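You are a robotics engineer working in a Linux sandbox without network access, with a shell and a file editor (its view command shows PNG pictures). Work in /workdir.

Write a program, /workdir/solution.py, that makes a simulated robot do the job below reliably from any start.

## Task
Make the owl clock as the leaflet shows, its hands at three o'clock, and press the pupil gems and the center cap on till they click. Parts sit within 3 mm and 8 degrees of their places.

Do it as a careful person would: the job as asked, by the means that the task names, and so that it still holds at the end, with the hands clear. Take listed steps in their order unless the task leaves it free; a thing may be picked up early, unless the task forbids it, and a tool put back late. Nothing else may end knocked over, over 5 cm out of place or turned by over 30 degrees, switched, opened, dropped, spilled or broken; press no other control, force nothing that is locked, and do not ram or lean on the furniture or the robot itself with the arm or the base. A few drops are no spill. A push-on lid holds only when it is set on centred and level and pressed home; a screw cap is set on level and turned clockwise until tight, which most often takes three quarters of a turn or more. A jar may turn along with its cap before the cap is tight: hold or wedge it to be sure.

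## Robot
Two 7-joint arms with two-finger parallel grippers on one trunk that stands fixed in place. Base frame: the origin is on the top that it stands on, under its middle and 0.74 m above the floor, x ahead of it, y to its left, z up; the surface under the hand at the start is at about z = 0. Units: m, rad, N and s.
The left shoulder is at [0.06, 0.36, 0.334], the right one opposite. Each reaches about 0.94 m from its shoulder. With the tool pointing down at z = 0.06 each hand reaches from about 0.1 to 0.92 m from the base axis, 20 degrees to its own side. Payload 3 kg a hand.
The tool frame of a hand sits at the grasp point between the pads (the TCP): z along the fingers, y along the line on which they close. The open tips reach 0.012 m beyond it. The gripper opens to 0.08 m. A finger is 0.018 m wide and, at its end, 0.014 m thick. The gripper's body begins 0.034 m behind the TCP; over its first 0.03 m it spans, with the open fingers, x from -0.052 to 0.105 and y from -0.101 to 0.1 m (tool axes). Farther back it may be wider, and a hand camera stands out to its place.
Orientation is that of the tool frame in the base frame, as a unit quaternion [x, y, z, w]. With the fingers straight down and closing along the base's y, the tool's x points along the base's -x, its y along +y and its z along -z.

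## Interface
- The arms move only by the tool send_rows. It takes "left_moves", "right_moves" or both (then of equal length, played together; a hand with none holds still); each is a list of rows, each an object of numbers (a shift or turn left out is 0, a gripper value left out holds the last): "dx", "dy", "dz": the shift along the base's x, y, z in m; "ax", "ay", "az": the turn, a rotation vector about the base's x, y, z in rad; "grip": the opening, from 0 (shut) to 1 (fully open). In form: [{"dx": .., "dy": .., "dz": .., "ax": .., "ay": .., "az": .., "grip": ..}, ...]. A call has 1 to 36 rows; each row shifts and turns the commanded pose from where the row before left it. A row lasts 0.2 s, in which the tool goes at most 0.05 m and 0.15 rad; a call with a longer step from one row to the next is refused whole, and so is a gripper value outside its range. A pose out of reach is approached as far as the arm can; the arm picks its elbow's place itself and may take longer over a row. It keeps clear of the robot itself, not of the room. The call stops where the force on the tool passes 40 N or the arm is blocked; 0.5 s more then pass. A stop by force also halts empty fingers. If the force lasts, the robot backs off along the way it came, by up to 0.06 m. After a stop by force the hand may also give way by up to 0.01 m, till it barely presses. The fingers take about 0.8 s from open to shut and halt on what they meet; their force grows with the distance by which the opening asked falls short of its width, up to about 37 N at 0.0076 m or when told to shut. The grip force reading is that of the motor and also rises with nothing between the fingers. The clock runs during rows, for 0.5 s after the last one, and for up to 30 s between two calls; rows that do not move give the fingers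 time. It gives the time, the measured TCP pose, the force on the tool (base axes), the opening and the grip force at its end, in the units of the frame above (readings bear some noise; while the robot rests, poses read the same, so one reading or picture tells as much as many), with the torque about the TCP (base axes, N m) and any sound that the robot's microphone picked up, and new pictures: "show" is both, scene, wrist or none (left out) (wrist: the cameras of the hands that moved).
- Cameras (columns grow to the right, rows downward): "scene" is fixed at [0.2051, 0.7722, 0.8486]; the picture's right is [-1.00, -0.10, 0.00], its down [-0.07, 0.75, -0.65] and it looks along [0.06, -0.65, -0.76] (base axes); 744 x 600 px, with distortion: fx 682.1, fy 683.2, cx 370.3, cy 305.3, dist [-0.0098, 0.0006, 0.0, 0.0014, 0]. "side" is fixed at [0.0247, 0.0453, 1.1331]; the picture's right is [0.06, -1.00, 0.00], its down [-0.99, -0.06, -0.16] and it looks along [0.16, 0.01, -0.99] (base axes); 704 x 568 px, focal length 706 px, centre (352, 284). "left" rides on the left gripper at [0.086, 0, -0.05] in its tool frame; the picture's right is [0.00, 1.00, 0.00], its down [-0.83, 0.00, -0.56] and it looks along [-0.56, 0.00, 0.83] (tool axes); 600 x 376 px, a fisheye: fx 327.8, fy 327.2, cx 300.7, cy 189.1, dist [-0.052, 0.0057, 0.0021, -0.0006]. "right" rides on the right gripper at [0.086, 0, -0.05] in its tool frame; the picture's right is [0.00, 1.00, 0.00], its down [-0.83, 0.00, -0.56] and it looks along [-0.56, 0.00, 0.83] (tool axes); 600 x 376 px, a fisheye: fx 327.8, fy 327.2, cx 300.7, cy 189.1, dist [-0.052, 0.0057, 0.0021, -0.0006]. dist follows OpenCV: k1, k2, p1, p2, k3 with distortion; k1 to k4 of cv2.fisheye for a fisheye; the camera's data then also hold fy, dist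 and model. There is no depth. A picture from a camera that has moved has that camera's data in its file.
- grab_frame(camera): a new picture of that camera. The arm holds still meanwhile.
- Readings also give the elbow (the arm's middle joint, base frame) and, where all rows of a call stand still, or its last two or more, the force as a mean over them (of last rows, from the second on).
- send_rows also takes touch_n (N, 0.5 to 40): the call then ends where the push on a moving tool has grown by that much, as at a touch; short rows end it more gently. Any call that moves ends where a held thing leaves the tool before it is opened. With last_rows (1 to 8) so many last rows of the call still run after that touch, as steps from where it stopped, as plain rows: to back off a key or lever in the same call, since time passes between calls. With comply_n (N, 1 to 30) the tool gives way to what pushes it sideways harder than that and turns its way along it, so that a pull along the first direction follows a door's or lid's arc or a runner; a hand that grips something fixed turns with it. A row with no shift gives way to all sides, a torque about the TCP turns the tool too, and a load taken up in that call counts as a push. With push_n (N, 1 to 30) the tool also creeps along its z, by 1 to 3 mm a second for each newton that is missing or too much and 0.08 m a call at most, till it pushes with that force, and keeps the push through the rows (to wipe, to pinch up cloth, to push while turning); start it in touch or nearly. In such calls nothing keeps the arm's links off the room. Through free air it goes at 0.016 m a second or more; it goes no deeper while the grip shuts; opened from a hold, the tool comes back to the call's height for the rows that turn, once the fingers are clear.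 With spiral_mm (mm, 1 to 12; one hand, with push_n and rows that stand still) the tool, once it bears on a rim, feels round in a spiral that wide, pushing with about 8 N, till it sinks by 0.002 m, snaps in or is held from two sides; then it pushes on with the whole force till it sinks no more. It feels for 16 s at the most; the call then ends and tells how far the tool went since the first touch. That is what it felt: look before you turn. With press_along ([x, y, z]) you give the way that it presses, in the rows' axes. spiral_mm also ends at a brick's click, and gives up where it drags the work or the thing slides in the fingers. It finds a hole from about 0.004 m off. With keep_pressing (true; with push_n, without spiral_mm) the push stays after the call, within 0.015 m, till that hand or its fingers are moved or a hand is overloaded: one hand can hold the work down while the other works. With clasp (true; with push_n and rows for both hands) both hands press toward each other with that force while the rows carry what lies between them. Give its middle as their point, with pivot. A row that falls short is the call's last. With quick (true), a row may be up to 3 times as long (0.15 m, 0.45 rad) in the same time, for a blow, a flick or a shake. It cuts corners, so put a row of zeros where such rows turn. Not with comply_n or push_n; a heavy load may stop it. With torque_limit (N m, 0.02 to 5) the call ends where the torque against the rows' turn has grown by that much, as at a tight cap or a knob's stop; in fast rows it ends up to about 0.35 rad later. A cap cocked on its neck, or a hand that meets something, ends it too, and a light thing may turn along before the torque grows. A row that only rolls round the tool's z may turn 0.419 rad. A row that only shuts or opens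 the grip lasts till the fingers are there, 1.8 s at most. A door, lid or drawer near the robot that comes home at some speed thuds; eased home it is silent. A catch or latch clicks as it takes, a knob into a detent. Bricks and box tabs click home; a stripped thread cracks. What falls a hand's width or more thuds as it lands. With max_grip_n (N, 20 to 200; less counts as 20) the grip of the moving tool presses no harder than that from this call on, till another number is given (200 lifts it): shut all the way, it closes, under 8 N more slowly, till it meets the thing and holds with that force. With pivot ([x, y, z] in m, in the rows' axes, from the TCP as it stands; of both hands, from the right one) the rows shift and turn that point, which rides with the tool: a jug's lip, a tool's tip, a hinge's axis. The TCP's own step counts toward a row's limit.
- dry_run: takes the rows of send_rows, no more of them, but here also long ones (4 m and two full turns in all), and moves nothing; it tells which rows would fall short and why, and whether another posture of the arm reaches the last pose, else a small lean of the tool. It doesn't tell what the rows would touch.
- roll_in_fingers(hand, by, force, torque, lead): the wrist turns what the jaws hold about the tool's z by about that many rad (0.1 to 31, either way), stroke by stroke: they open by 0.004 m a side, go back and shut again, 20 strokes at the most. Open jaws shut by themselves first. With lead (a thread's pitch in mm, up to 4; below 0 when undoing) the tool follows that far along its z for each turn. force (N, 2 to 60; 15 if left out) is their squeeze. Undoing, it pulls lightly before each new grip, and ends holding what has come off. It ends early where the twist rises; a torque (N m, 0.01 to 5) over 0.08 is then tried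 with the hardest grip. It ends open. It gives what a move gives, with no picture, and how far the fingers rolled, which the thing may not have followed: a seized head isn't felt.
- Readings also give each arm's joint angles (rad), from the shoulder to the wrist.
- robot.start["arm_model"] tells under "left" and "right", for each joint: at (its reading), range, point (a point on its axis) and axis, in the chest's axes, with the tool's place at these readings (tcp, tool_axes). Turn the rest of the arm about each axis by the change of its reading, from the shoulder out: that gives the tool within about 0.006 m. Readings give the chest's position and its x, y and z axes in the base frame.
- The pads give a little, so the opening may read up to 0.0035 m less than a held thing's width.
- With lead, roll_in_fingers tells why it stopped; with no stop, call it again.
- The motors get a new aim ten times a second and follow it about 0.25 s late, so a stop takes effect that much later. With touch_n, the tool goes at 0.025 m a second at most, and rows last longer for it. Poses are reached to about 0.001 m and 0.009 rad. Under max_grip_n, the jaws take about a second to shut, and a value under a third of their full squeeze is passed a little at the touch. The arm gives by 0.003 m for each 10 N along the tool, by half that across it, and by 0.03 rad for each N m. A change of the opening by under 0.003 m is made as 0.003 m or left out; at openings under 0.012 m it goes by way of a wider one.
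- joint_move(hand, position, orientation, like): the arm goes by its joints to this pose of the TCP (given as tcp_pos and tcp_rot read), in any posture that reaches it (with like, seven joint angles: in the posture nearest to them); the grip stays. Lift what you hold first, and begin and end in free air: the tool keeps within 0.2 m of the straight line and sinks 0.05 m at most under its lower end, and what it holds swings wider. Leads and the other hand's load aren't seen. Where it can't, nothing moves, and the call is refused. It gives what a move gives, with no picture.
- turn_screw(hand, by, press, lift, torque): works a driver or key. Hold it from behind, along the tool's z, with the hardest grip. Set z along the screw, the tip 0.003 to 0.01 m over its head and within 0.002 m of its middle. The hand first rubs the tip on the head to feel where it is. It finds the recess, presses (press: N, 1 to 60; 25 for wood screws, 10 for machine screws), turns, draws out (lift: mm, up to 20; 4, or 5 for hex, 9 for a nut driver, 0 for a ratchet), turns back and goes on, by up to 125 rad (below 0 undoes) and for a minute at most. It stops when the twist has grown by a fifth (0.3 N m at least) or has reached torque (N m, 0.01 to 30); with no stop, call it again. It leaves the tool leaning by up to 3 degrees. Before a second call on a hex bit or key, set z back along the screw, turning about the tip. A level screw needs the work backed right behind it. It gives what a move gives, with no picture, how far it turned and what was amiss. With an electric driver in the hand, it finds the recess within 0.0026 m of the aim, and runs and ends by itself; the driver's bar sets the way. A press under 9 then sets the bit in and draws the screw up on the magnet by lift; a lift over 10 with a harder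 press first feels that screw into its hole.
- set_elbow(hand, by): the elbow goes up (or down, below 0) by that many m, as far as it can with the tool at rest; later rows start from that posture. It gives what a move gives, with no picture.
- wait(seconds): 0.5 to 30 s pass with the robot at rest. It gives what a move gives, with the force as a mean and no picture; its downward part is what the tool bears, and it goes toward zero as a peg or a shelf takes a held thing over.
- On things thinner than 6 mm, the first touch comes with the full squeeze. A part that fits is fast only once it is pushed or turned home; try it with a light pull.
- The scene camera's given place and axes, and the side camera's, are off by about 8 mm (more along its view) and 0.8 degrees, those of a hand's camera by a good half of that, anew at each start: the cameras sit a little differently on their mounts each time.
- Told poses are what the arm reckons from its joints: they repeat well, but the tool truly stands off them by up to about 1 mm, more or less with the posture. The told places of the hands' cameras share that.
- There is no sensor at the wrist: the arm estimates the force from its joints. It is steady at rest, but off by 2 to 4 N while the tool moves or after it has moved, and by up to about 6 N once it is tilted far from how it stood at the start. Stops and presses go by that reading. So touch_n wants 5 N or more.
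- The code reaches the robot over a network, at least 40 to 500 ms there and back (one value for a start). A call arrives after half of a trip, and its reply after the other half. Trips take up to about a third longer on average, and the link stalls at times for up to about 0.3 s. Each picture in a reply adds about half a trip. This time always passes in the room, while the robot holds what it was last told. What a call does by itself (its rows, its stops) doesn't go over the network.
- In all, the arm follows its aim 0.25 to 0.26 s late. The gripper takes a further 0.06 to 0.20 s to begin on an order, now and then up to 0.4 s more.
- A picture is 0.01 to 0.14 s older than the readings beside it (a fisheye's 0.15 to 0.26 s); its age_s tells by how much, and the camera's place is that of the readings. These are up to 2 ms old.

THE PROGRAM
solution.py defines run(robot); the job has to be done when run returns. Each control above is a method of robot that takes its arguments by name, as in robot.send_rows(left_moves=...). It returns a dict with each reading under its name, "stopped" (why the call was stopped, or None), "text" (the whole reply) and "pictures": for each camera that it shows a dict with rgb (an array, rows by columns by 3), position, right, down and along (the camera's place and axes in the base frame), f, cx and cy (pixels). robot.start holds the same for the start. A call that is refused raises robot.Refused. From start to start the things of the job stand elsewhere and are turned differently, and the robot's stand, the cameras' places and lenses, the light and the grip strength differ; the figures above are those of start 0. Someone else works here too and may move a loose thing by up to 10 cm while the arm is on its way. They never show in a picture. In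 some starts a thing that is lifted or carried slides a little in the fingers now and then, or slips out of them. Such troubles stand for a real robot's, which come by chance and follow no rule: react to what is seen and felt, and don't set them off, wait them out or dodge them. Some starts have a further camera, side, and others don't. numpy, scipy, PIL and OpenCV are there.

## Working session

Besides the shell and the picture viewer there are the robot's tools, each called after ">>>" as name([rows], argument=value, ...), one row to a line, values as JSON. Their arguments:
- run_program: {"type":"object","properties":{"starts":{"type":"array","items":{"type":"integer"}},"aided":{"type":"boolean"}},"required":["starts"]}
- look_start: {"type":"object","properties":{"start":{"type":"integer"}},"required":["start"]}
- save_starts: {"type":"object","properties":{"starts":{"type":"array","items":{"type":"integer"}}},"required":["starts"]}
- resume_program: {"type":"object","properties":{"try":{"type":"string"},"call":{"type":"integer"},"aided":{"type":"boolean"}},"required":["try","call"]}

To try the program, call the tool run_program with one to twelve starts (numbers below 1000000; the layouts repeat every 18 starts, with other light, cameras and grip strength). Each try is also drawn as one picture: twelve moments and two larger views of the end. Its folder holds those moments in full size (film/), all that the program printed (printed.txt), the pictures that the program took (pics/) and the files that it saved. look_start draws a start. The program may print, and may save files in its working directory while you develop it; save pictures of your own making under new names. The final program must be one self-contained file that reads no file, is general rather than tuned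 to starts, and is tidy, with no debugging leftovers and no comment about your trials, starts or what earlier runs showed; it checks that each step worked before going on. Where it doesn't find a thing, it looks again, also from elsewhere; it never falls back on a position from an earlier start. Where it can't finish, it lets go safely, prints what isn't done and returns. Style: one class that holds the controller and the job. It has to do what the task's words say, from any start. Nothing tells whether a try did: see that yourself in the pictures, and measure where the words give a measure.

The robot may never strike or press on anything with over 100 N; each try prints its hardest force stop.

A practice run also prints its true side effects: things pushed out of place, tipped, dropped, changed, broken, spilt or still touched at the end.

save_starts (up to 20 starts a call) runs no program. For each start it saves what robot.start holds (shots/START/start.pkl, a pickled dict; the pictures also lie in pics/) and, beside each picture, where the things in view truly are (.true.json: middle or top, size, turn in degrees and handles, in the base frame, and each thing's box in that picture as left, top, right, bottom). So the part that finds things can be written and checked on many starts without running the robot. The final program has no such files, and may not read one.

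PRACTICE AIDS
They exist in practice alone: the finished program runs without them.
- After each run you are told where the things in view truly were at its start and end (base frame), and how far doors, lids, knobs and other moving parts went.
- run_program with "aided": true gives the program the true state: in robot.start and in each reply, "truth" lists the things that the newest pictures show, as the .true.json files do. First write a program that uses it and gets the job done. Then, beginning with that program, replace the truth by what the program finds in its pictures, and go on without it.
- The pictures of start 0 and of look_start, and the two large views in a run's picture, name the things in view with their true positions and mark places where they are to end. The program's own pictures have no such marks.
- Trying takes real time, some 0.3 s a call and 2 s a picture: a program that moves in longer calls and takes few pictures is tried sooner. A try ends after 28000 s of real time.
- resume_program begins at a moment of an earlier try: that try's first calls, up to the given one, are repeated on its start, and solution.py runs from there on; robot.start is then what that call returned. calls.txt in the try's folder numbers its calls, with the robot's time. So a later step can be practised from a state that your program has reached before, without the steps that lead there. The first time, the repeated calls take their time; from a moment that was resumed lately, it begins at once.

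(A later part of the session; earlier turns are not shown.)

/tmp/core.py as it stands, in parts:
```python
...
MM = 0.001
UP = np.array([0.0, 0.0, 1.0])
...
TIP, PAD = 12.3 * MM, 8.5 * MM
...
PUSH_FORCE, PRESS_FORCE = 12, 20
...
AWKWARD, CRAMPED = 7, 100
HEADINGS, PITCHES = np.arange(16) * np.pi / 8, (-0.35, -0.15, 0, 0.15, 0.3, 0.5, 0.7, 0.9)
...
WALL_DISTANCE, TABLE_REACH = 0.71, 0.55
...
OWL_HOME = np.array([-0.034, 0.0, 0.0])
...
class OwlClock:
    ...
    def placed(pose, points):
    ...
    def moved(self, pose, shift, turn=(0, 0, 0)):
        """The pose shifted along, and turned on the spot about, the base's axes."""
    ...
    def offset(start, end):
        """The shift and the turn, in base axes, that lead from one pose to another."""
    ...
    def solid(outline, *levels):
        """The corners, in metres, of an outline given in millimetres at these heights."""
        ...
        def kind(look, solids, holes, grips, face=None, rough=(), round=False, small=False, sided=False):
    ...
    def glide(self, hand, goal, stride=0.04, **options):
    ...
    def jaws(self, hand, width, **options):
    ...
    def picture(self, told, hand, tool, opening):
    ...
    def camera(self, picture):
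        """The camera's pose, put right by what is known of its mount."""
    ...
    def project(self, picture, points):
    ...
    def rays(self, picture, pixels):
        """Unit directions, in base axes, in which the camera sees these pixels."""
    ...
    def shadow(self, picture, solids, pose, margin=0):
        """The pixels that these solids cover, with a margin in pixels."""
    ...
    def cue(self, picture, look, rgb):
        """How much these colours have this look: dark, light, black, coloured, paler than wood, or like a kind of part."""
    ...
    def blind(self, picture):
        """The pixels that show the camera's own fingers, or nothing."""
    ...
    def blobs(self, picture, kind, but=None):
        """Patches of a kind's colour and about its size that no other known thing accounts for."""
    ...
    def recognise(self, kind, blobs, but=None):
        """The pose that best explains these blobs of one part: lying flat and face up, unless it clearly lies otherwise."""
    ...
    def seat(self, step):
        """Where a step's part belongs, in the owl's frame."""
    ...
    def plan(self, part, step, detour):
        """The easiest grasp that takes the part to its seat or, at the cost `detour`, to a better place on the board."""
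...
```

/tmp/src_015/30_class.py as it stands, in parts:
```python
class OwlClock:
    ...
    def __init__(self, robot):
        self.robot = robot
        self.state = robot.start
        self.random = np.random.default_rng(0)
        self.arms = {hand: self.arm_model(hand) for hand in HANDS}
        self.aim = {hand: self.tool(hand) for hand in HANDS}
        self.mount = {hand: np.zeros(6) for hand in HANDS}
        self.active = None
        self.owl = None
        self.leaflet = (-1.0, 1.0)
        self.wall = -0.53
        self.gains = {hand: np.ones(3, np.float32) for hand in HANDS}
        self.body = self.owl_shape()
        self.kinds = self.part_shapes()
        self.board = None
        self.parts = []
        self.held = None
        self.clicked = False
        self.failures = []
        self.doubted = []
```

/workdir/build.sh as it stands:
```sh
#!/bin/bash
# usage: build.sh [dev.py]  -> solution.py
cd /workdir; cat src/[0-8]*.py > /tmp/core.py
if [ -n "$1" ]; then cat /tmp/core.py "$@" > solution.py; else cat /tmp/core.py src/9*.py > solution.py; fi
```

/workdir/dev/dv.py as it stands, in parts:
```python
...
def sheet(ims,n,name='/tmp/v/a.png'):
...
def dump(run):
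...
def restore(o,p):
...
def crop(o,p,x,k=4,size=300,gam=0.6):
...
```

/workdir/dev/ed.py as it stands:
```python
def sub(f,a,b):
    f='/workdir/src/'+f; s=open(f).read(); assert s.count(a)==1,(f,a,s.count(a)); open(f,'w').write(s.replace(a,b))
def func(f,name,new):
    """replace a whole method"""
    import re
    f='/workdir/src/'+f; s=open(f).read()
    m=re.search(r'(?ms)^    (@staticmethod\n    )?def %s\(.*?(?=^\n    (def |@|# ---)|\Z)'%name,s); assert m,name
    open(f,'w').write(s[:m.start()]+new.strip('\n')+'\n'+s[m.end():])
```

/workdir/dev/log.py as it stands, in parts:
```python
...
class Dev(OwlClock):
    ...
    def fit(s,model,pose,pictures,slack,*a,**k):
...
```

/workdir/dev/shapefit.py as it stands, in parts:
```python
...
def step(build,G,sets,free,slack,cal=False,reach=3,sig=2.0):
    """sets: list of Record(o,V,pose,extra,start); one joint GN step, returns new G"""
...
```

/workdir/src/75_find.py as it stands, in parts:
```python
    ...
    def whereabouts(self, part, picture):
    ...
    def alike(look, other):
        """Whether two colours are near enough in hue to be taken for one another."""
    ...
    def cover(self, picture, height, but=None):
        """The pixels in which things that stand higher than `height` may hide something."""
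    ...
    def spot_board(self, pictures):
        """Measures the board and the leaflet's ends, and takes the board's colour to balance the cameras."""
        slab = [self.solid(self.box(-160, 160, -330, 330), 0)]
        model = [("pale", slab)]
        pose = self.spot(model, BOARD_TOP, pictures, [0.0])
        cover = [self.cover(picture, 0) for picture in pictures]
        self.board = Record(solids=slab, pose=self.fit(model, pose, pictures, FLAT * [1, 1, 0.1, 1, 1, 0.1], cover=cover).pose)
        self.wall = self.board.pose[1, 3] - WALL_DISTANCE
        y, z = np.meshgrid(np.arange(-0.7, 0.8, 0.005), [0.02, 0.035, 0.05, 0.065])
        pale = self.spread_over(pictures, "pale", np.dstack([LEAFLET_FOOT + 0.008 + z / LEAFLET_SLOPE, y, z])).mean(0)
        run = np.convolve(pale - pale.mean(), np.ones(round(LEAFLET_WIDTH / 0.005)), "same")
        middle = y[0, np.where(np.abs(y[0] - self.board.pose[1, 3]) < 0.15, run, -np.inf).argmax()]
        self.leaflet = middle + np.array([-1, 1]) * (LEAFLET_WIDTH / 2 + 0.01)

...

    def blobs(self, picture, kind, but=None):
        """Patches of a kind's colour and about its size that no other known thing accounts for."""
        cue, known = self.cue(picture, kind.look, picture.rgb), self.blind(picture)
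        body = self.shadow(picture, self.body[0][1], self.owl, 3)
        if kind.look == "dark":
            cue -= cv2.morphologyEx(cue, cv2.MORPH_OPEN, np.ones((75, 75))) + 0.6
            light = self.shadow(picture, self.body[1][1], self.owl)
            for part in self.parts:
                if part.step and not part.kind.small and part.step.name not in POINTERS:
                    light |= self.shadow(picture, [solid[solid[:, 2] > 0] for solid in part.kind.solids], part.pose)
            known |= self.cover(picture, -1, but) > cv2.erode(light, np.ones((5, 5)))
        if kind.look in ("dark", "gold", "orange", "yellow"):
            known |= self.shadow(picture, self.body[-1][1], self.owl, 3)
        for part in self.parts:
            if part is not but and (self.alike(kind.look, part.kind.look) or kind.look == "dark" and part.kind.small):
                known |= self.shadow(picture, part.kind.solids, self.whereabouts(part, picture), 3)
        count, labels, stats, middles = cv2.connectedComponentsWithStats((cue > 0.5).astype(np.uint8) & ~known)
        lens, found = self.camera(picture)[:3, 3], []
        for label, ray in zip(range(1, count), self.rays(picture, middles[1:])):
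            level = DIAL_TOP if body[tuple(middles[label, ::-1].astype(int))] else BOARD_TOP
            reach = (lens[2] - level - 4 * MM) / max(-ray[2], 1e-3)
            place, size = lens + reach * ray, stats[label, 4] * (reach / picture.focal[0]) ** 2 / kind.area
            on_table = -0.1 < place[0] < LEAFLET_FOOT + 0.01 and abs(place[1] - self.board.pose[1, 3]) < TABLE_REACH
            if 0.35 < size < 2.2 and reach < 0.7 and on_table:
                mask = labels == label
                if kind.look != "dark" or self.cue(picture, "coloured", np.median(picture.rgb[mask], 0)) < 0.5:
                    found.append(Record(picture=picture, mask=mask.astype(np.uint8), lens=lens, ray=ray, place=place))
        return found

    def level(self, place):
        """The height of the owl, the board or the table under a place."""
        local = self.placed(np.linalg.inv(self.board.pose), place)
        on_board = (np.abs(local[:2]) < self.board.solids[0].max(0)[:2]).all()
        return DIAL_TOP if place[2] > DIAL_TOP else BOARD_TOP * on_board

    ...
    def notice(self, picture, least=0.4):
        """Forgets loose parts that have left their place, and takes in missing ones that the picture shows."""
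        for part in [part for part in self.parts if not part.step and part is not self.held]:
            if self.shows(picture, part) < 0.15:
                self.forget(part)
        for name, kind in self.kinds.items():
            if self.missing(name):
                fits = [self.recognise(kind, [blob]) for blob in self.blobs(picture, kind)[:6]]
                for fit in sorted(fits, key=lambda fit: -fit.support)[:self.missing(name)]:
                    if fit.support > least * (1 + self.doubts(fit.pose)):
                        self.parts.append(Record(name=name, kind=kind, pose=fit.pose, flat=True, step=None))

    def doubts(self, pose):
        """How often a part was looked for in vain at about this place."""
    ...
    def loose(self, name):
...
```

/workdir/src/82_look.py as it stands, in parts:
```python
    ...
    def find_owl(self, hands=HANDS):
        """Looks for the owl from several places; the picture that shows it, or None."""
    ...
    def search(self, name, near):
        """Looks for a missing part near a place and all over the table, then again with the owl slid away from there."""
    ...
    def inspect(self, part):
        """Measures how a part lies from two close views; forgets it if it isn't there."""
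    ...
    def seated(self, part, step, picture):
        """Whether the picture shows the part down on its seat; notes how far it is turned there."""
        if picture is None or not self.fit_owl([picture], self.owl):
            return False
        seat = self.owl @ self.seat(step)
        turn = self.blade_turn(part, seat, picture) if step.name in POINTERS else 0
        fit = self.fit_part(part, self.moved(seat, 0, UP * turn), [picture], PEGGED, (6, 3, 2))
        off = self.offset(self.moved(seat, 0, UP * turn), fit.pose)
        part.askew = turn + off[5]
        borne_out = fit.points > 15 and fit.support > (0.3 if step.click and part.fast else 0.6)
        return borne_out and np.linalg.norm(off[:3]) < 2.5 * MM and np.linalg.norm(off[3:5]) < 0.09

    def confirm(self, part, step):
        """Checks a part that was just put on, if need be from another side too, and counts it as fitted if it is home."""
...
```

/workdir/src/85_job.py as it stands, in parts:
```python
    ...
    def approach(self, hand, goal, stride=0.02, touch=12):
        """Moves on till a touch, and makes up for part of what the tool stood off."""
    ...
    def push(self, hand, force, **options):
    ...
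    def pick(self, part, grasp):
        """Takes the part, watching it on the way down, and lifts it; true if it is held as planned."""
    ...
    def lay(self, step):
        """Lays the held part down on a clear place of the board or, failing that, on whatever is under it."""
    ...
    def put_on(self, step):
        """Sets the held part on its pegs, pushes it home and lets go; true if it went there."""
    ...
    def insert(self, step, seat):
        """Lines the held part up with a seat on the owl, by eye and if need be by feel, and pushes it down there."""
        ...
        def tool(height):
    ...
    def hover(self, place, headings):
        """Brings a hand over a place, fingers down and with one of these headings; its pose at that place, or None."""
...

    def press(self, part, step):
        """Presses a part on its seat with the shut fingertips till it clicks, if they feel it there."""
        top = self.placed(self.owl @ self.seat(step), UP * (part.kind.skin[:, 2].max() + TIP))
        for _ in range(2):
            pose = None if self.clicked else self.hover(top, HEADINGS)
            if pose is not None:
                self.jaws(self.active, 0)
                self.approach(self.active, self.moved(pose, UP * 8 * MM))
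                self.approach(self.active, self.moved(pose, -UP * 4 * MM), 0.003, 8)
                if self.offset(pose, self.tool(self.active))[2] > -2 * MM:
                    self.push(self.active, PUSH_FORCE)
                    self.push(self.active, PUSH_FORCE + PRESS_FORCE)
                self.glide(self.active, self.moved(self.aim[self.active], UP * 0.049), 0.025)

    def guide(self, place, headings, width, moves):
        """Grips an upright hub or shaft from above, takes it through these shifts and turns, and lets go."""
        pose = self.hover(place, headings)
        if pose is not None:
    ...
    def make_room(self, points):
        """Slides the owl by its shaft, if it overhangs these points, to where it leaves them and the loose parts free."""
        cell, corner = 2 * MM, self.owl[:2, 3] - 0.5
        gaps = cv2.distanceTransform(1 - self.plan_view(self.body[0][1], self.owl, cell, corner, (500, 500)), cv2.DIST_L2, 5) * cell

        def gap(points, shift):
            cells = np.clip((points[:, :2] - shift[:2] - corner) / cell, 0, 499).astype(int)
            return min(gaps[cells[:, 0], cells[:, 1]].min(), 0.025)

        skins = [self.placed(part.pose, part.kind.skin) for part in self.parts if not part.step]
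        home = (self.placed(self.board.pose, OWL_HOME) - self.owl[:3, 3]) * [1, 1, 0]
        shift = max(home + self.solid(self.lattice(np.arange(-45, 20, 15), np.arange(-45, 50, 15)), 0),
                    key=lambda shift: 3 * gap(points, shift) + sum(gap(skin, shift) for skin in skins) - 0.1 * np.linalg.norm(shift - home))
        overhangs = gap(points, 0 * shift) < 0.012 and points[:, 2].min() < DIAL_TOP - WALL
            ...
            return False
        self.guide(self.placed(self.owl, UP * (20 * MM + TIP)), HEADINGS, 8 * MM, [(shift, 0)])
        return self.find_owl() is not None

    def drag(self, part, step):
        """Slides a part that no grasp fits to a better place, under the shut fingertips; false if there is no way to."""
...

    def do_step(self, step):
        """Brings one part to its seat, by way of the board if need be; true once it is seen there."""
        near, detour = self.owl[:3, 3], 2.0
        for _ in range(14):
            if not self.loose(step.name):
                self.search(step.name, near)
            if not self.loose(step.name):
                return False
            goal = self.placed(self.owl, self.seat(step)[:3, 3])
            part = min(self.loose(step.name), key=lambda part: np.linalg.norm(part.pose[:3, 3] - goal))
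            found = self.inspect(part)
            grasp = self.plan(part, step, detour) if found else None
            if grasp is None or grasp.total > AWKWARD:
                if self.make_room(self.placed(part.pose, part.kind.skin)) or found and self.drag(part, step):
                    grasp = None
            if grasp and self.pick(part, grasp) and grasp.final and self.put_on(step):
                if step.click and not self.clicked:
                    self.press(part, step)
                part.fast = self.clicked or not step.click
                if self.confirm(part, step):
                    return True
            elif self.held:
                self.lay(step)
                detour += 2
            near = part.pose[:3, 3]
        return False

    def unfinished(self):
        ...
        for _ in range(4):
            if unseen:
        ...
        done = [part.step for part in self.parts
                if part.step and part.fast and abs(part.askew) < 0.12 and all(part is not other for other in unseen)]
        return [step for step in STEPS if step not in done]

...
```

```bash
cd /workdir && cat > /tmp/e.py <<'E'
import sys; sys.path.insert(0,'dev')
from ed import *
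func('85_job.py','press','''
    def press(self, part, step):
        """Presses a part on its seat with the shut fingertips; true if it clicks or, pressed hard, stands as low as it should."""
        pose = self.hover(self.placed(self.owl @ self.seat(step), UP * (part.kind.skin[:, 2].max() + TIP)), HEADINGS)
        if pose is None:
            return False
        hand = self.active
        self.jaws(hand, 0)
        self.approach(hand, self.moved(pose, UP * 8 * MM))
        self.approach(hand, self.moved(pose, -UP * 4 * MM), 0.003, 8)
        for force in (PUSH_FORCE, PRESS_FORCE, PRESS_FORCE + 5):
            if not self.clicked and self.offset(pose, self.tool(hand))[2] > -2 * MM:
                self.push(hand, force)
        home = abs(self.offset(pose, self.tool(hand))[2]) < 1.8 * MM
        self.glide(hand, self.moved(self.aim[hand], UP * 0.049), 0.025)
        return self.clicked or home
''')
func('85_job.py','do_step','''
    def do_step(self, step):
        """Brings one part to its seat, by way of the board if need be; true once it is seen there."""
        near, detour = self.owl[:3, 3], 2.0
        for _ in range(20):
            if not self.loose(step.name):
                self.search(step.name, near)
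            if not self.loose(step.name):
                return False
            goal = self.placed(self.owl, self.seat(step)[:3, 3])
            part = min(self.loose(step.name), key=lambda part: np.linalg.norm(part.pose[:3, 3] - goal))
            found = self.inspect(part)
            grasp = self.plan(part, step, detour) if found else None
            if grasp is None or grasp.total > AWKWARD:
                strayed = np.linalg.norm(self.owl[:2, 3] - self.berth[:2]) > 0.012
                if (found or strayed) and self.make_room(self.placed(part.pose, part.kind.skin)) or found and self.drag(part, step):
                    grasp = None
            if grasp and self.pick(part, grasp) and grasp.final and self.put_on(step):
                fast = not step.click or self.clicked or self.press(part, step) or self.press(part, step)
                if fast and self.confirm(part, step):
                    return True
            elif self.held:
                self.lay(step)
                detour += 2
            near = part.pose[:3, 3]
        return False
''')
sub('85_job.py','''        return self.find_owl() is not None

    def drag''','''        found = self.find_owl() is not None
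        self.berth, self.doubted = self.owl[:3, 3], []
        return found

    def drag''')
sub('85_job.py','if part.step and part.fast and abs','if part.step and abs')
sub('82_look.py','0.3 if step.click and part.fast else 0.6','0.3 if step.click else 0.6')
sub('75_find.py','''        self.wall = self.board.pose[1, 3] - WALL_DISTANCE
''','''        self.wall, self.berth = self.board.pose[1, 3] - WALL_DISTANCE, self.placed(self.board.pose, OWL_HOME)
''')
sub('30_class.py','''        self.owl = None
''','''        self.owl = None
        self.berth = None
''')
sub('75_find.py','fit.support > least * (1 + self.doubts(fit.pose))','fit.support > least + 0.15 * self.doubts(fit.pose)')
sub('75_find.py','''                    light |= self.shadow(picture, [solid[solid[:, 2] > 0] for solid in part.kind.solids], part.pose)
''','''                    top = self.shadow(picture, [solid[solid[:, 2] > 0] for solid in part.kind.solids], part.pose)
                    light, known = light | top, known | top & (self.cue(picture, part.kind.look, picture.rgb) > 0.3)
''')
E
python3 /tmp/e.py && ./build.sh dev/log.py; cat dev/dv.py; grep -n "INSPECT gem\[402.5\|fit.*dark" runs/018_start26/log.txt | sed -n 1,1p >/dev/null; sed -n 538,576p runs/018_start26/log.txt | grep -v "fit " | cut -c1-120
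```

```text
# dev helpers on top of the production core
import sys,os; sys.path[:0]=['/workdir','/tmp']
os.system('cd /workdir; cat src/[0-8]*.py > /tmp/core.py')
from lib import *
from core import *
import core
np.set_printoptions(precision=2,suppress=True,linewidth=170)
class R: pass
def clock(s=1):
    r=R(); r.start=start(s); return OwlClock(r)
def load(run):
    S,T=pickle.load(open(f'/workdir/runs/{run}/shots.pkl','rb')); o=clock()
    P=[]
    for s in S:
        p=o.picture(s['cam'],s['hand'],s['tool'],s['opening']); p.tag=s['tag']; p.truth=s['truth']; P.append(p)
    return o,P,T
def overlay(o,p,model,pose,k=3,crop=None,reach=2,blind=None,gam=0.8):
    b=o.blind(p) if blind is None else blind
    pts,n,e=o.edges(p,model,pose,reach,b); uv=o.project(p,pts)
    im=(255*(p.rgb/255)**gam).astype(np.uint8)
    if crop: 
        c=o.project(p,pose[:3,3]); M=np.array([[k,0,crop/2-k*c[0]],[0,k,crop/2-k*c[1]]]); size=(crop,crop)
    else: M=np.array([[k,0,0],[0,k,0]],float); size=(int(600*k),int(376*k))
    im=cv2.warpAffine(im,M,size,flags=cv2.INTER_CUBIC); bb=cv2.warpAffine(b,M,size)
    im[(cv2.dilate(bb,np.ones((3,3)))-bb)>0]=(0,120,255)
    for u,nn,ee in zip(uv,n,e):
        ok=abs(ee-u@nn)<1; x=M@[*u,1]
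        if 0<=x[0]<size[0]-1 and 0<=x[1]<size[1]-1: im[int(x[1]):int(x[1])+2,int(x[0]):int(x[0])+2]=(0,255,0) if ok else (255,255,255)
    return im
def sheet(ims,n,name='/tmp/v/a.png'):
    ims=list(ims)
    while len(ims)%n: ims.append(ims[0]*0)
    save(name,np.vstack([np.hstack(ims[i:i+n]) for i in range(0,len(ims),n)]))
RUNS=['005_start1','007_start8','007_start6','007_start17','007_start10','007_start5']
def dump(run):
    import glob
    d=glob.glob(f'/workdir/runs/{run}*')[0] if not run.startswith('/') else run
    class U(pickle.Unpickler):
        def find_class(s,m,n): return super().find_class(m,n)
    D=U(open(d+'/dump.pkl','rb')).load(); o=clock(int(d.split('start')[-1])%18)
    for p in D: p.rgb=p.rgb.astype(np.float32)
    return o,D
def restore(o,p):
    st=p.state; o.owl=st['owl']; o.mount=dict(st['mount']); o.gains=dict(st['gains']); o.leaflet=st['leaflet']; o.wall=st['wall']; o.board=st['board']
    o.parts=[Record(kind=o.kinds.get(x['name']),**x) for x in st['parts']]; o.held=o.parts[st['held'][0]] if st['held'] else None
    o.parts=[x for x in o.parts if x.kind]
    for x in o.parts: x.step=x.step and Step(*x.step)
def crop(o,p,x,k=4,size=300,gam=0.6):
    c=o.project(p,np.array(x)); M=np.array([[k,0,size/2-k*c[0]],[0,k,size/2-k*c[1]]])
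    return cv2.warpAffine((255*(p.rgb/255)**gam).astype(np.uint8),M,(size,size),flags=cv2.INTER_CUBIC)
 703 #555   FORGET gem[402.5 -55.7  88.1] h134 l0 -> None
 703 #555  INSPECT gem[402.5 -55.7  88.1] h134 l0 -> False
```

```bash
cd /workdir && cat > /tmp/t.py <<'E'
import sys; sys.path.insert(0,'/workdir/dev')
from dv import *
o,D=dump('018_start26')
ims=[]
for p in D[118:158]:
    restore(o,p)
    if o.held: continue
    x=o.placed(o.owl,[.1091,-.034,.015]); 
    u=o.project(p,x)
    if not(0<u[0]<600 and 0<u[1]<376): continue
    o.parts=[q for q in o.parts if q.step or q.name!='gem']
    B=o.blobs(p,o.kinds['gem'])
    near=[b for b in B if np.linalg.norm(b.place[:2]-x[:2])<.02]
    print(p.n,p.by,len(B),[('%.2f'%o.recognise(o.kinds['gem'],[b]).support) for b in near],'%.2f'%np.linalg.norm(o.camera(p)[:3,3]-x))
    if len(ims)<8: ims.append(crop(o,p,x,3,240))
sheet(ims,4)
E
rm -f /tmp/v/a.png; python3 /tmp/t.py
```

```text
121 look 1 ['0.00'] 0.17
122 look 4 ['0.00'] 0.17
123 look 4 ['0.00'] 0.17
124 look 4 ['0.00'] 0.17
125 look 1 ['0.00'] 0.19
126 look 4 ['0.00'] 0.24
127 look 1 ['0.00'] 0.17
128 look 2 ['0.00'] 0.21
129 look 3 ['0.00'] 0.37
130 look 6 ['0.00'] 0.39
131 look 2 ['0.00'] 0.26
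138 look 3 ['0.00'] 0.25
143 look 2 ['0.00'] 0.24
144 look 2 ['0.00'] 0.35
145 look 2 ['0.00'] 0.35
146 look 1 ['0.00'] 0.34
148 look 1 ['0.00'] 0.22
150 look 4 ['0.00'] 0.36
151 look 7 [] 0.36
152 look 3 ['0.00'] 0.30
153 look 1 ['0.00'] 0.14
154 look 3 ['0.00'] 0.17
155 pick 2 ['0.00'] 0.15
156 pick 3 ['0.00'] 0.12
157 pick 2 ['0.24'] 0.11
```

```bash
cd /workdir && cat > /tmp/e.py <<'E'
import sys; sys.path.insert(0,'dev')
from ed import *
func('75_find.py','blobs','''
    def blobs(self, picture, kind, but=None):
        """Patches of a kind's colour and about its size that no other known thing accounts for."""
        cue, known = self.cue(picture, kind.look, picture.rgb), self.blind(picture)
        levels = np.where(self.shadow(picture, self.body[0][1], self.owl, 3), DIAL_TOP, BOARD_TOP)
        light = self.shadow(picture, self.body[1][1], self.owl)
        for part in self.parts:
            if part.step and not part.kind.small and part.name not in POINTERS:
                top = self.shadow(picture, [solid[solid[:, 2] > 0] for solid in part.kind.solids], part.pose)
                levels[top > 0], light = DIAL_TOP + WALL, light | top
                known |= top & (self.cue(picture, part.kind.look, picture.rgb) > 0.3) if kind.look == "dark" else 0
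            if part is not but and (self.alike(kind.look, part.kind.look) or kind.look == "dark" and part.kind.small):
                known |= self.shadow(picture, part.kind.solids, self.whereabouts(part, picture), 3)
        if kind.look == "dark":
            cue -= cv2.morphologyEx(cue, cv2.MORPH_OPEN, np.ones((75, 75))) + 0.6
            known |= self.cover(picture, -1, but) > cv2.erode(light, np.ones((5, 5)))
        if kind.look in ("dark", "gold", "orange", "yellow"):
            known |= self.shadow(picture, self.body[-1][1], self.owl, 3)
        count, labels, stats, middles = cv2.connectedComponentsWithStats((cue > 0.5).astype(np.uint8) & ~known)
        lens, found = self.camera(picture)[:3, 3], []
        for label, ray in zip(range(1, count), self.rays(picture, middles[1:])):
            reach = (lens[2] - levels[tuple(middles[label, ::-1].astype(int))] - 4 * MM) / max(-ray[2], 1e-3)
            place, size = lens + reach * ray, stats[label, 4] * (reach / picture.focal[0]) ** 2 / kind.area
            on_table = -0.1 < place[0] < LEAFLET_FOOT + 0.01 and abs(place[1] - self.board.pose[1, 3]) < TABLE_REACH
            if 0.35 < size < 2.2 and reach < 0.7 and on_table:
                mask = labels == label
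                if kind.look != "dark" or self.cue(picture, "coloured", np.median(picture.rgb[mask], 0)) < 0.5:
                    found.append(Record(picture=picture, mask=mask.astype(np.uint8), lens=lens, ray=ray, place=place))
        return found
''')
sub('75_find.py','''"""The height of the owl, the board or the table under a place."""''','''"""The height of what lies under a place: a part on the owl, the owl, the board or the table."""''')
sub('75_find.py','''return DIAL_TOP if place[2] > DIAL_TOP else BOARD_TOP * on_board''','''return max((top for top in (DIAL_TOP, DIAL_TOP + WALL) if place[2] > top), default=BOARD_TOP * on_board)''')
E
python3 /tmp/e.py; rm -f /tmp/v/a.png; python3 /tmp/t.py | tr '\n' ';'
```

```text
121 look 1 ['0.79'] 0.17;122 look 4 ['1.00'] 0.17;123 look 4 ['1.00'] 0.17;124 look 4 ['1.00'] 0.17;125 look 1 ['0.98'] 0.19;126 look 4 ['1.00'] 0.24;127 look 1 ['0.95'] 0.17;128 look 2 ['0.98'] 0.21;129 look 3 ['1.00'] 0.37;130 look 6 ['0.24'] 0.39;131 look 2 ['0.97'] 0.26;138 look 3 ['1.00'] 0.25;143 look 2 ['1.00'] 0.24;144 look 2 ['0.93'] 0.35;145 look 2 ['1.00'] 0.35;146 look 1 ['0.97'] 0.34;148 look 1 ['0.96'] 0.22;150 look 4 ['1.00'] 0.36;151 look 7 [] 0.36;152 look 3 ['0.85'] 0.30;153 look 1 ['1.00'] 0.14;154 look 3 ['1.00'] 0.17;155 pick 2 ['0.92'] 0.15;156 pick 3 ['0.90'] 0.12;157 pick 2 ['0.91'] 0.11;
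```

```bash
cd /workdir && ./build.sh dev/log.py && python3 -c "import ast;ast.parse(open('solution.py').read())" && df -h /workdir | tail -1
```

```text
/dev/vda        252G  9.1G   73G  12% /
```

>>> run_program(starts=[100,101,102,103,104,105,106,107,108])

```text
start 100: the program ran to its end; ended at 748 s after 567 calls; force stops 0; side effects: none; picture: runs/021_start100/film.png
truly, at the start (base frame, m): owl clock body middle [0.325, -0.02, 0.036], turned -90.0 degrees; owl wing middle [0.387, 0.273, 0.014], turned -132.0 degrees; yellow eye disc middle [0.441, -0.219, 0.014], turned -166.0 degrees; owl foot middle [0.115, 0.147, 0.005], turned -76.0 degrees; owl wing middle [0.38, -0.31, 0.014], turned 116.0 degrees; teal eye disc middle [0.422, 0.136, 0.014], turned -128.0 degrees; owl foot middle [0.23, 0.254, 0.014], turned 167.0 degrees; owl beak middle [0.319, -0.17, 0.014], turned -70.0 degrees; hour hand middle [0.061, -0.168, 0.005], turned 103.0 degrees; minute hand middle [0.272, -0.229, 0.014], turned -150.0 degrees; pupil gem middle [0.31, 0.125, 0.016], turned -90.0 degrees; pupil gem middle [0.281, 0.165, 0.016], turned 28.0 degrees; center cap middle [0.34, -0.219, 0.016], turned -94.0 degrees; owl clock leaflet middle [0.595, -0.02, 0.133], turned -90.0 degrees; beige project board middle [0.325, -0.02, 0.005], turned -90.0 degrees
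truly, at the end (base frame, m): owl clock body middle [0.326, -0.019, 0.036], turned -90.0 degrees; owl wing middle [0.302, 0.057, 0.039], turned -92.0 degrees; yellow eye disc middle [0.401, 0.015, 0.039], turned -137.0 degrees; owl foot middle [0.215, 0.012, 0.039], turned -90.0 degrees; owl wing middle [0.301, -0.094, 0.039], turned -88.0 degrees; teal eye disc middle [0.4, -0.052, 0.039], turned -167.0 degrees; owl foot middle [0.215, -0.048, 0.039], turned -90.0 degrees; owl beak middle [0.362, -0.018, 0.039], turned -90.0 degrees; hour hand middle [0.292, -0.029, 0.04], turned 180.0 degrees; minute hand middle [0.309, -0.019, 0.049], turned -90.0 degrees; pupil gem middle [0.4, 0.015, 0.05], turned -159.0 degrees; pupil gem middle [0.4, -0.053, 0.05], turned -25.0 degrees; center cap middle [0.291, -0.018, 0.061], turned -23.0 degrees
The owl clock is made.

start 101: the program ran to its end; ended at 831 s after 578 calls; force stops 0; side effects: none; picture: runs/021_start101/film.png
truly, at the start (base frame, m): owl clock body middle [0.325, -0.02, 0.036], turned -90.0 degrees; owl wing middle [0.294, 0.278, 0.014], turned 23.0 degrees; yellow eye disc middle [0.4, -0.195, 0.014], turned -90.0 degrees; owl foot middle [0.074, 0.162, 0.005], turned -37.0 degrees; owl wing middle [0.36, -0.325, 0.014], turned 68.0 degrees; teal eye disc middle [0.403, 0.125, 0.014], turned -87.0 degrees; owl foot middle [0.257, 0.186, 0.014], turned -146.0 degrees; owl beak middle [0.46, -0.188, 0.014], turned -92.0 degrees; hour hand middle [0.219, -0.15, 0.014], turned -177.0 degrees; minute hand middle [0.189, -0.25, 0.014], turned -43.0 degrees; pupil gem middle [0.31, 0.125, 0.016], turned -90.0 degrees; pupil gem middle [0.31, 0.18, 0.016], turned -90.0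 degrees; center cap middle [0.328, -0.192, 0.016], turned -141.0 degrees; owl clock leaflet middle [0.595, -0.02, 0.133], turned -90.0 degrees; beige project board middle [0.325, -0.02, 0.005], turned -90.0 degrees
truly, at the end (base frame, m): owl clock body middle [0.325, -0.02, 0.036], turned -90.0 degrees; owl wing middle [0.3, 0.056, 0.039], turned -92.0 degrees; yellow eye disc middle [0.399, 0.014, 0.039], turned -118.0 degrees; owl foot middle [0.213, -0.05, 0.039], turned -90.0 degrees; owl wing middle [0.3, -0.095, 0.039], turned -88.0 degrees; teal eye disc middle [0.399, -0.053, 0.039], turned 174.0 degrees; owl foot middle [0.214, 0.011, 0.039], turned -91.0 degrees; owl beak middle [0.361, -0.02, 0.039], turned -90.0 degrees; hour hand middle [0.29, -0.03, 0.04], turned -180.0 degrees; minute hand middle [0.308, -0.02, 0.049], turned -92.0 degrees; pupil gem middle [0.399, 0.014, 0.05], turned -163.0 degrees; pupil gem middle [0.399, -0.054, 0.05], turned -161.0 degrees; center cap middle [0.29, -0.02, 0.061], turned -67.0 degrees
The owl clock is made.

start 102: the program ran to its end; ended at 910 s after 637 calls; force stops 0; side effects: none; picture: runs/021_start102/film.png
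truly, at the start (base frame, m): owl clock body middle [0.325, 0.18, 0.036], turned -90.0 degrees; owl wing middle [0.343, 0.457, 0.014], turned 89.0 degrees; yellow eye disc middle [0.442, 0.022, 0.014], turned -32.0 degrees; owl foot middle [0.112, 0.073, 0.005], turned 98.0 degrees; owl wing middle [0.401, -0.138, 0.014], turned 139.0 degrees; teal eye disc middle [0.437, 0.353, 0.014], turned -149.0 degrees; owl foot middle [0.166, 0.177, 0.014], turned -125.0 degrees; owl beak middle [0.319, 0.029, 0.014], turned -70.0 degrees; hour hand middle [0.204, 0.025, 0.014], turned -120.0 degrees; minute hand middle [0.162, -0.063, 0.014], turned 19.0 degrees; pupil gem middle [0.273, 0.363, 0.016], turned -56.0 degrees; pupil gem middle [0.31, 0.38, 0.016], turned -90.0 degrees; center cap middle [0.32, -0.025, 0.016], turned -90.0 degrees; owl clock leaflet middle [0.595, 0.18, 0.133], turned -90.0 degrees; beige project board middle [0.325, 0.18, 0.005], turned -90.0 degrees
truly, at the end (base frame, m): owl clock body middle [0.325, 0.181, 0.036], turned -90.0 degrees; owl wing middle [0.299, 0.256, 0.039], turned -91.0 degrees; yellow eye disc middle [0.399, 0.216, 0.039], turned -62.0 degrees; owl foot middle [0.214, 0.151, 0.039], turned -90.0 degrees; owl wing middle [0.301, 0.106, 0.039], turned -88.0 degrees; teal eye disc middle [0.399, 0.148, 0.039], turned 158.0 degrees; owl foot middle [0.213, 0.21, 0.039], turned -89.0 degrees; owl beak middle [0.361, 0.182, 0.039], turned -89.0 degrees; hour hand middle [0.29, 0.171, 0.04], turned -179.0 degrees; minute hand middle [0.307, 0.182, 0.049], turned -90.0 degrees; pupil gem middle [0.4, 0.148, 0.05], turned -111.0 degrees; pupil gem middle [0.399, 0.216, 0.05], turned -14.0 degrees; center cap middle [0.29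, 0.181, 0.061], turned -125.0 degrees
The owl clock is made.

start 103: the program ran to its end; ended at 897 s after 640 calls; force stops 0; side effects: none; picture: runs/021_start103/film.png
truly, at the start (base frame, m): owl clock body middle [0.325, -0.02, 0.036], turned -90.0 degrees; owl wing middle [0.405, 0.322, 0.012], turned 169.0 degrees; yellow eye disc middle [0.436, -0.155, 0.014], turned 89.0 degrees; owl foot middle [0.146, 0.015, 0.005], turned 173.0 degrees; owl wing middle [0.432, -0.308, 0.014], turned -34.0 degrees; teal eye disc middle [0.316, 0.174, 0.014], turned -131.0 degrees; owl foot middle [0.179, 0.229, 0.014], turned 36.0 degrees; owl beak middle [0.319, -0.17, 0.014], turned -70.0 degrees; hour hand middle [0.15, -0.074, 0.009], turned 98.0 degrees; minute hand middle [0.252, -0.168, 0.014], turned 146.0 degrees; pupil gem middle [0.288, 0.112, 0.016], turned 140.0 degrees; pupil gem middle [0.303, 0.27, 0.016], turned 109.0 degrees; center cap middle [0.32, -0.225, 0.016], turned -90.0 degrees; owl clock leaflet middle [0.595, -0.02, 0.133], turned -90.0 degrees
truly, at the end (base frame, m): owl clock body middle [0.324, -0.02, 0.036], turned -90.0 degrees; owl wing middle [0.3, 0.055, 0.039], turned -92.0 degrees; yellow eye disc middle [0.399, 0.014, 0.039], turned 111.0 degrees; owl foot middle [0.213, 0.011, 0.039], turned -90.0 degrees; owl wing middle [0.299, -0.096, 0.039], turned -88.0 degrees; teal eye disc middle [0.398, -0.054, 0.039], turned 123.0 degrees; owl foot middle [0.213, -0.049, 0.039], turned -90.0 degrees; owl beak middle [0.361, -0.02, 0.039], turned -90.0 degrees; hour hand middle [0.29, -0.03, 0.04], turned 180.0 degrees; minute hand middle [0.308, -0.02, 0.049], turned -91.0 degrees; pupil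 gem middle [0.399, 0.014, 0.05], turned 69.0 degrees; pupil gem middle [0.399, -0.054, 0.05], turned -171.0 degrees; center cap middle [0.29, -0.02, 0.061], turned -38.0 degrees
The owl clock is made.

start 104: the program ran to its end; ended at 819 s after 671 calls; force stops 0; side effects: none; picture: runs/021_start104/film.png
truly, at the start (base frame, m): owl clock body middle [0.325, 0.08, 0.036], turned -90.0 degrees; owl wing middle [0.418, 0.35, 0.014], turned -46.0 degrees; yellow eye disc middle [0.394, -0.128, 0.014], turned -59.0 degrees; owl foot middle [0.157, 0.069, 0.01], turned 102.0 degrees; owl wing middle [0.311, -0.249, 0.014], turned 151.0 degrees; teal eye disc middle [0.44, 0.226, 0.014], turned 10.0 degrees; owl foot middle [0.156, 0.206, 0.01], turned -77.0 degrees; owl beak middle [0.319, -0.071, 0.014], turned -70.0 degrees; hour hand middle [0.257, -0.056, 0.014], turned -104.0 degrees; minute hand middle [0.104, -0.054, 0.005], turned 65.0 degrees; pupil gem middle [0.287, 0.217, 0.016], turned 31.0 degrees; pupil gem middle [0.31, 0.28, 0.016], turned -90.0 degrees; center cap middle [0.32, -0.125, 0.016], turned -90.0 degrees; owl clock leaflet middle [0.595, 0.08, 0.133], turned -90.0 degrees; beige project board middle [0.325, 0.08, 0.005], turned -90.0 degrees
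truly, at the end (base frame, m): owl clock body middle [0.328, 0.081, 0.036], turned -90.0 degrees; owl wing middle [0.303, 0.157, 0.039], turned -92.0 degrees; yellow eye disc middle [0.402, 0.115, 0.039], turned -126.0 degrees; owl foot middle [0.217, 0.111, 0.039], turned -89.0 degrees; owl wing middle [0.303, 0.006, 0.039], turned -88.0 degrees; teal eye disc middle [0.402, 0.047, 0.039], turned -103.0 degrees; owl foot middle [0.216, 0.051, 0.039], turned -90.0 degrees; owl beak middle [0.364, 0.081, 0.039], turned -90.0 degrees; hour hand middle [0.293, 0.07, 0.04], turned 180.0 degrees; minute hand middle [0.311, 0.082, 0.049], turned -89.0 degrees; pupil gem middle [0.402, 0.115, 0.05], turned -30.0 degrees; pupil gem middle [0.402, 0.047, 0.05], turned 2.0 degrees; center cap middle [0.293, 0.081, 0.061], turned -33.0 degrees
The owl clock is made.

start 105: the program ran to its end; ended at 1189 s after 320 calls; force stops 0; side effects: none; picture: runs/021_start105/film.png
truly, at the start (base frame, m): owl clock body middle [0.325, 0.08, 0.036], turned -90.0 degrees; owl wing middle [0.42, 0.359, 0.014], turned -17.0 degrees; yellow eye disc middle [0.442, -0.082, 0.014], turned -137.0 degrees; owl foot middle [0.253, 0.346, 0.014], turned -94.0 degrees; owl wing middle [0.402, -0.236, 0.014], turned 37.0 degrees; teal eye disc middle [0.373, 0.219, 0.014], turned -72.0 degrees; owl foot middle [0.047, 0.22, 0.005], turned 69.0 degrees; owl beak middle [0.357, -0.064, 0.014], turned -115.0 degrees; hour hand middle [0.236, -0.07, 0.014], turned -90.0 degrees; minute hand middle [0.167, -0.1, 0.014], turned 134.0 degrees; pupil gem middle [0.284, 0.23, 0.016], turned 180.0 degrees; pupil gem middle [0.31, 0.28, 0.016], turned -90.0 degrees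; center cap middle [0.32, -0.125, 0.016], turned -90.0 degrees; owl clock leaflet middle [0.603, 0.07, 0.133], turned -90.0 degrees; beige project board middle [0.325, 0.08, 0.005], turned -90.0 degrees
truly, at the end (base frame, m): owl clock body middle [0.325, 0.081, 0.036], turned -90.0 degrees; owl wing middle [0.299, 0.158, 0.039], turned -92.0 degrees; yellow eye disc middle [0.442, -0.082, 0.014], turned -137.0 degrees; owl foot middle [0.253, 0.346, 0.014], turned -94.0 degrees; owl wing middle [0.301, 0.007, 0.039], turned -88.0 degrees; teal eye disc middle [0.373, 0.219, 0.014], turned -72.0 degrees; owl foot middle [0.03, 0.254, 0.005], turned 158.0 degrees; owl beak middle [0.357, -0.064, 0.014], turned -115.0 degrees; hour hand middle [0.236, -0.07, 0.014], turned -90.0 degrees; minute hand middle [0.167, -0.1, 0.014], turned 134.0 degrees; pupil gem middle [0.284, 0.23, 0.016], turned 180.0 degrees; pupil gem middle [0.31, 0.28, 0.016], turned -90.0 degrees; center cap middle [0.32, -0.125, 0.016], turned -90.0 degrees
Not done: foot, foot, beak, yellow eye, teal eye, gem, gem, hour hand, minute hand, cap

start 106: the program ran to its end; ended at 742 s after 592 calls; force stops 0; side effects: none; picture: runs/021_start106/film.png
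truly, at the start (base frame, m): owl clock body middle [0.325, -0.07, 0.036], turned -90.0 degrees; owl wing middle [0.315, 0.242, 0.014], turned -119.0 degrees; yellow eye disc middle [0.4, -0.245, 0.014], turned -90.0 degrees; owl foot middle [0.253, 0.096, 0.014], turned -118.0 degrees; owl wing middle [0.416, -0.326, 0.014], turned -85.0 degrees; teal eye disc middle [0.383, 0.134, 0.014], turned -12.0 degrees; owl foot middle [0.182, 0.235, 0.014], turned -5.0 degrees; owl beak middle [0.343, -0.216, 0.014], turned -93.0 degrees; hour hand middle [0.264, -0.213, 0.014], turned 0.0 degrees; minute hand middle [0.21, -0.322, 0.014], turned -48.0 degrees; pupil gem middle [0.31, 0.075, 0.016], turned -90.0 degrees; pupil gem middle [0.295, 0.113, 0.016], turned 1.0 degrees; center cap middle [0.32, -0.275, 0.016], turned -90.0 degrees; owl clock leaflet middle [0.595, -0.07, 0.133], turned -90.0 degrees
truly, at the end (base frame, m): owl clock body middle [0.327, -0.072, 0.036], turned -92.0 degrees; owl wing middle [0.304, 0.005, 0.039], turned -94.0 degrees; yellow eye disc middle [0.402, -0.04, 0.039], turned -29.0 degrees; owl foot middle [0.217, -0.037, 0.039], turned -92.0 degrees; owl wing middle [0.299, -0.145, 0.039], turned -90.0 degrees; teal eye disc middle [0.4, -0.108, 0.039], turned -50.0 degrees; owl foot middle [0.214, -0.097, 0.039], turned -94.0 degrees; owl beak middle [0.364, -0.073, 0.039], turned -92.0 degrees; hour hand middle [0.292, -0.08, 0.04], turned 178.0 degrees; minute hand middle [0.309, -0.071, 0.049], turned -92.0 degrees; pupil gem middle [0.402, -0.04, 0.05], turned -39.0 degrees; pupil gem middle [0.4, -0.108, 0.05], turned -73.0 degrees; center cap middle [0.292, -0.07, 0.061], turned 17.0 degrees
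The owl clock is made.

start 107: the program ran to its end; ended at 935 s after 656 calls; force stops 1, the hardest at 40 N; side effects: none; picture: runs/021_start107/film.png
truly, at the start (base frame, m): owl clock body middle [0.325, 0.08, 0.036], turned -90.0 degrees; owl wing middle [0.359, 0.411, 0.013], turned 13.0 degrees; yellow eye disc middle [0.431, -0.114, 0.014], turned -14.0 degrees; owl foot middle [0.082, 0.186, 0.005], turned 98.0 degrees; owl wing middle [0.384, -0.218, 0.014], turned -62.0 degrees; teal eye disc middle [0.4, 0.255, 0.014], turned -90.0 degrees; owl foot middle [0.251, 0.33, 0.014], turned -52.0 degrees; owl beak middle [0.319, -0.07, 0.014], turned -70.0 degrees; hour hand middle [0.229, -0.076, 0.014], turned -21.0 degrees; minute hand middle [0.279, -0.269, 0.006], turned 170.0 degrees; pupil gem middle [0.31, 0.225, 0.016], turned -90.0 degrees; pupil gem middle [0.31, 0.28, 0.016], turned -90.0 degrees; center cap middle [0.32, -0.125, 0.016], turned -90.0 degrees; owl clock leaflet middle [0.595, 0.08, 0.133], turned -90.0 degrees; beige project board middle [0.325, 0.08, 0.005], turned -90.0 degrees
truly, at the end (base frame, m): owl clock body middle [0.322, 0.082, 0.036], turned -89.0 degrees; owl wing middle [0.296, 0.158, 0.039], turned -91.0 degrees; yellow eye disc middle [0.396, 0.118, 0.039], turned -34.0 degrees; owl foot middle [0.21, 0.111, 0.039], turned -89.0 degrees; owl wing middle [0.298, 0.007, 0.039], turned -87.0 degrees; teal eye disc middle [0.396, 0.05, 0.039], turned 161.0 degrees; owl foot middle [0.211, 0.051, 0.039], turned -89.0 degrees; owl beak middle [0.358, 0.083, 0.039], turned -89.0 degrees; hour hand middle [0.287, 0.072, 0.04], turned -177.0 degrees; minute hand middle [0.304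, 0.082, 0.049], turned -90.0 degrees; pupil gem middle [0.396, 0.118, 0.05], turned -136.0 degrees; pupil gem middle [0.397, 0.05, 0.05], turned -6.0 degrees; center cap middle [0.287, 0.082, 0.061], turned -27.0 degrees
The owl clock is made.

start 108: the program ran to its end; ended at 719 s after 574 calls; force stops 0; side effects: none; picture: runs/021_start108/film.png
truly, at the start (base frame, m): owl clock body middle [0.325, 0.08, 0.036], turned -90.0 degrees; owl wing middle [0.368, 0.422, 0.01], turned 105.0 degrees; yellow eye disc middle [0.408, -0.059, 0.014], turned -165.0 degrees; owl foot middle [0.124, -0.021, 0.005], turned 88.0 degrees; owl wing middle [0.456, -0.223, 0.014], turned -15.0 degrees; teal eye disc middle [0.428, 0.293, 0.014], turned -19.0 degrees; owl foot middle [0.132, 0.124, 0.005], turned 154.0 degrees; owl beak middle [0.319, -0.071, 0.014], turned -70.0 degrees; hour hand middle [0.199, -0.051, 0.014], turned -7.0 degrees; minute hand middle [0.223, -0.159, 0.014], turned 8.0 degrees; pupil gem middle [0.31, 0.225, 0.016], turned -90.0 degrees; pupil gem middle [0.289, 0.262, 0.016], turned -166.0 degrees; center cap middle [0.372, -0.124, 0.016], turned 48.0 degrees; owl clock leaflet middle [0.595, 0.08, 0.133], turned -90.0 degrees; beige project board middle [0.325, 0.08, 0.005], turned -90.0 degrees
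truly, at the end (base frame, m): owl clock body middle [0.325, 0.08, 0.036], turned -90.0 degrees; owl wing middle [0.301, 0.156, 0.039], turned -92.0 degrees; yellow eye disc middle [0.4, 0.114, 0.039], turned -176.0 degrees; owl foot middle [0.213, 0.052, 0.039], turned -90.0 degrees; owl wing middle [0.3, 0.005, 0.039], turned -88.0 degrees; teal eye disc middle [0.399, 0.046, 0.039], turned -106.0 degrees; owl foot middle [0.214, 0.111, 0.039], turned -90.0 degrees; owl beak middle [0.361, 0.08, 0.039], turned -91.0 degrees; hour hand middle [0.29, 0.07, 0.04], turned 180.0 degrees; minute hand middle [0.308, 0.081, 0.049], turned -91.0 degrees; pupil gem middle [0.4, 0.114, 0.05], turned -151.0 degrees; pupil gem middle [0.399, 0.046, 0.05], turned -74.0 degrees; center cap middle [0.29, 0.081, 0.061], turned 90.0 degrees
The owl clock is made.
```

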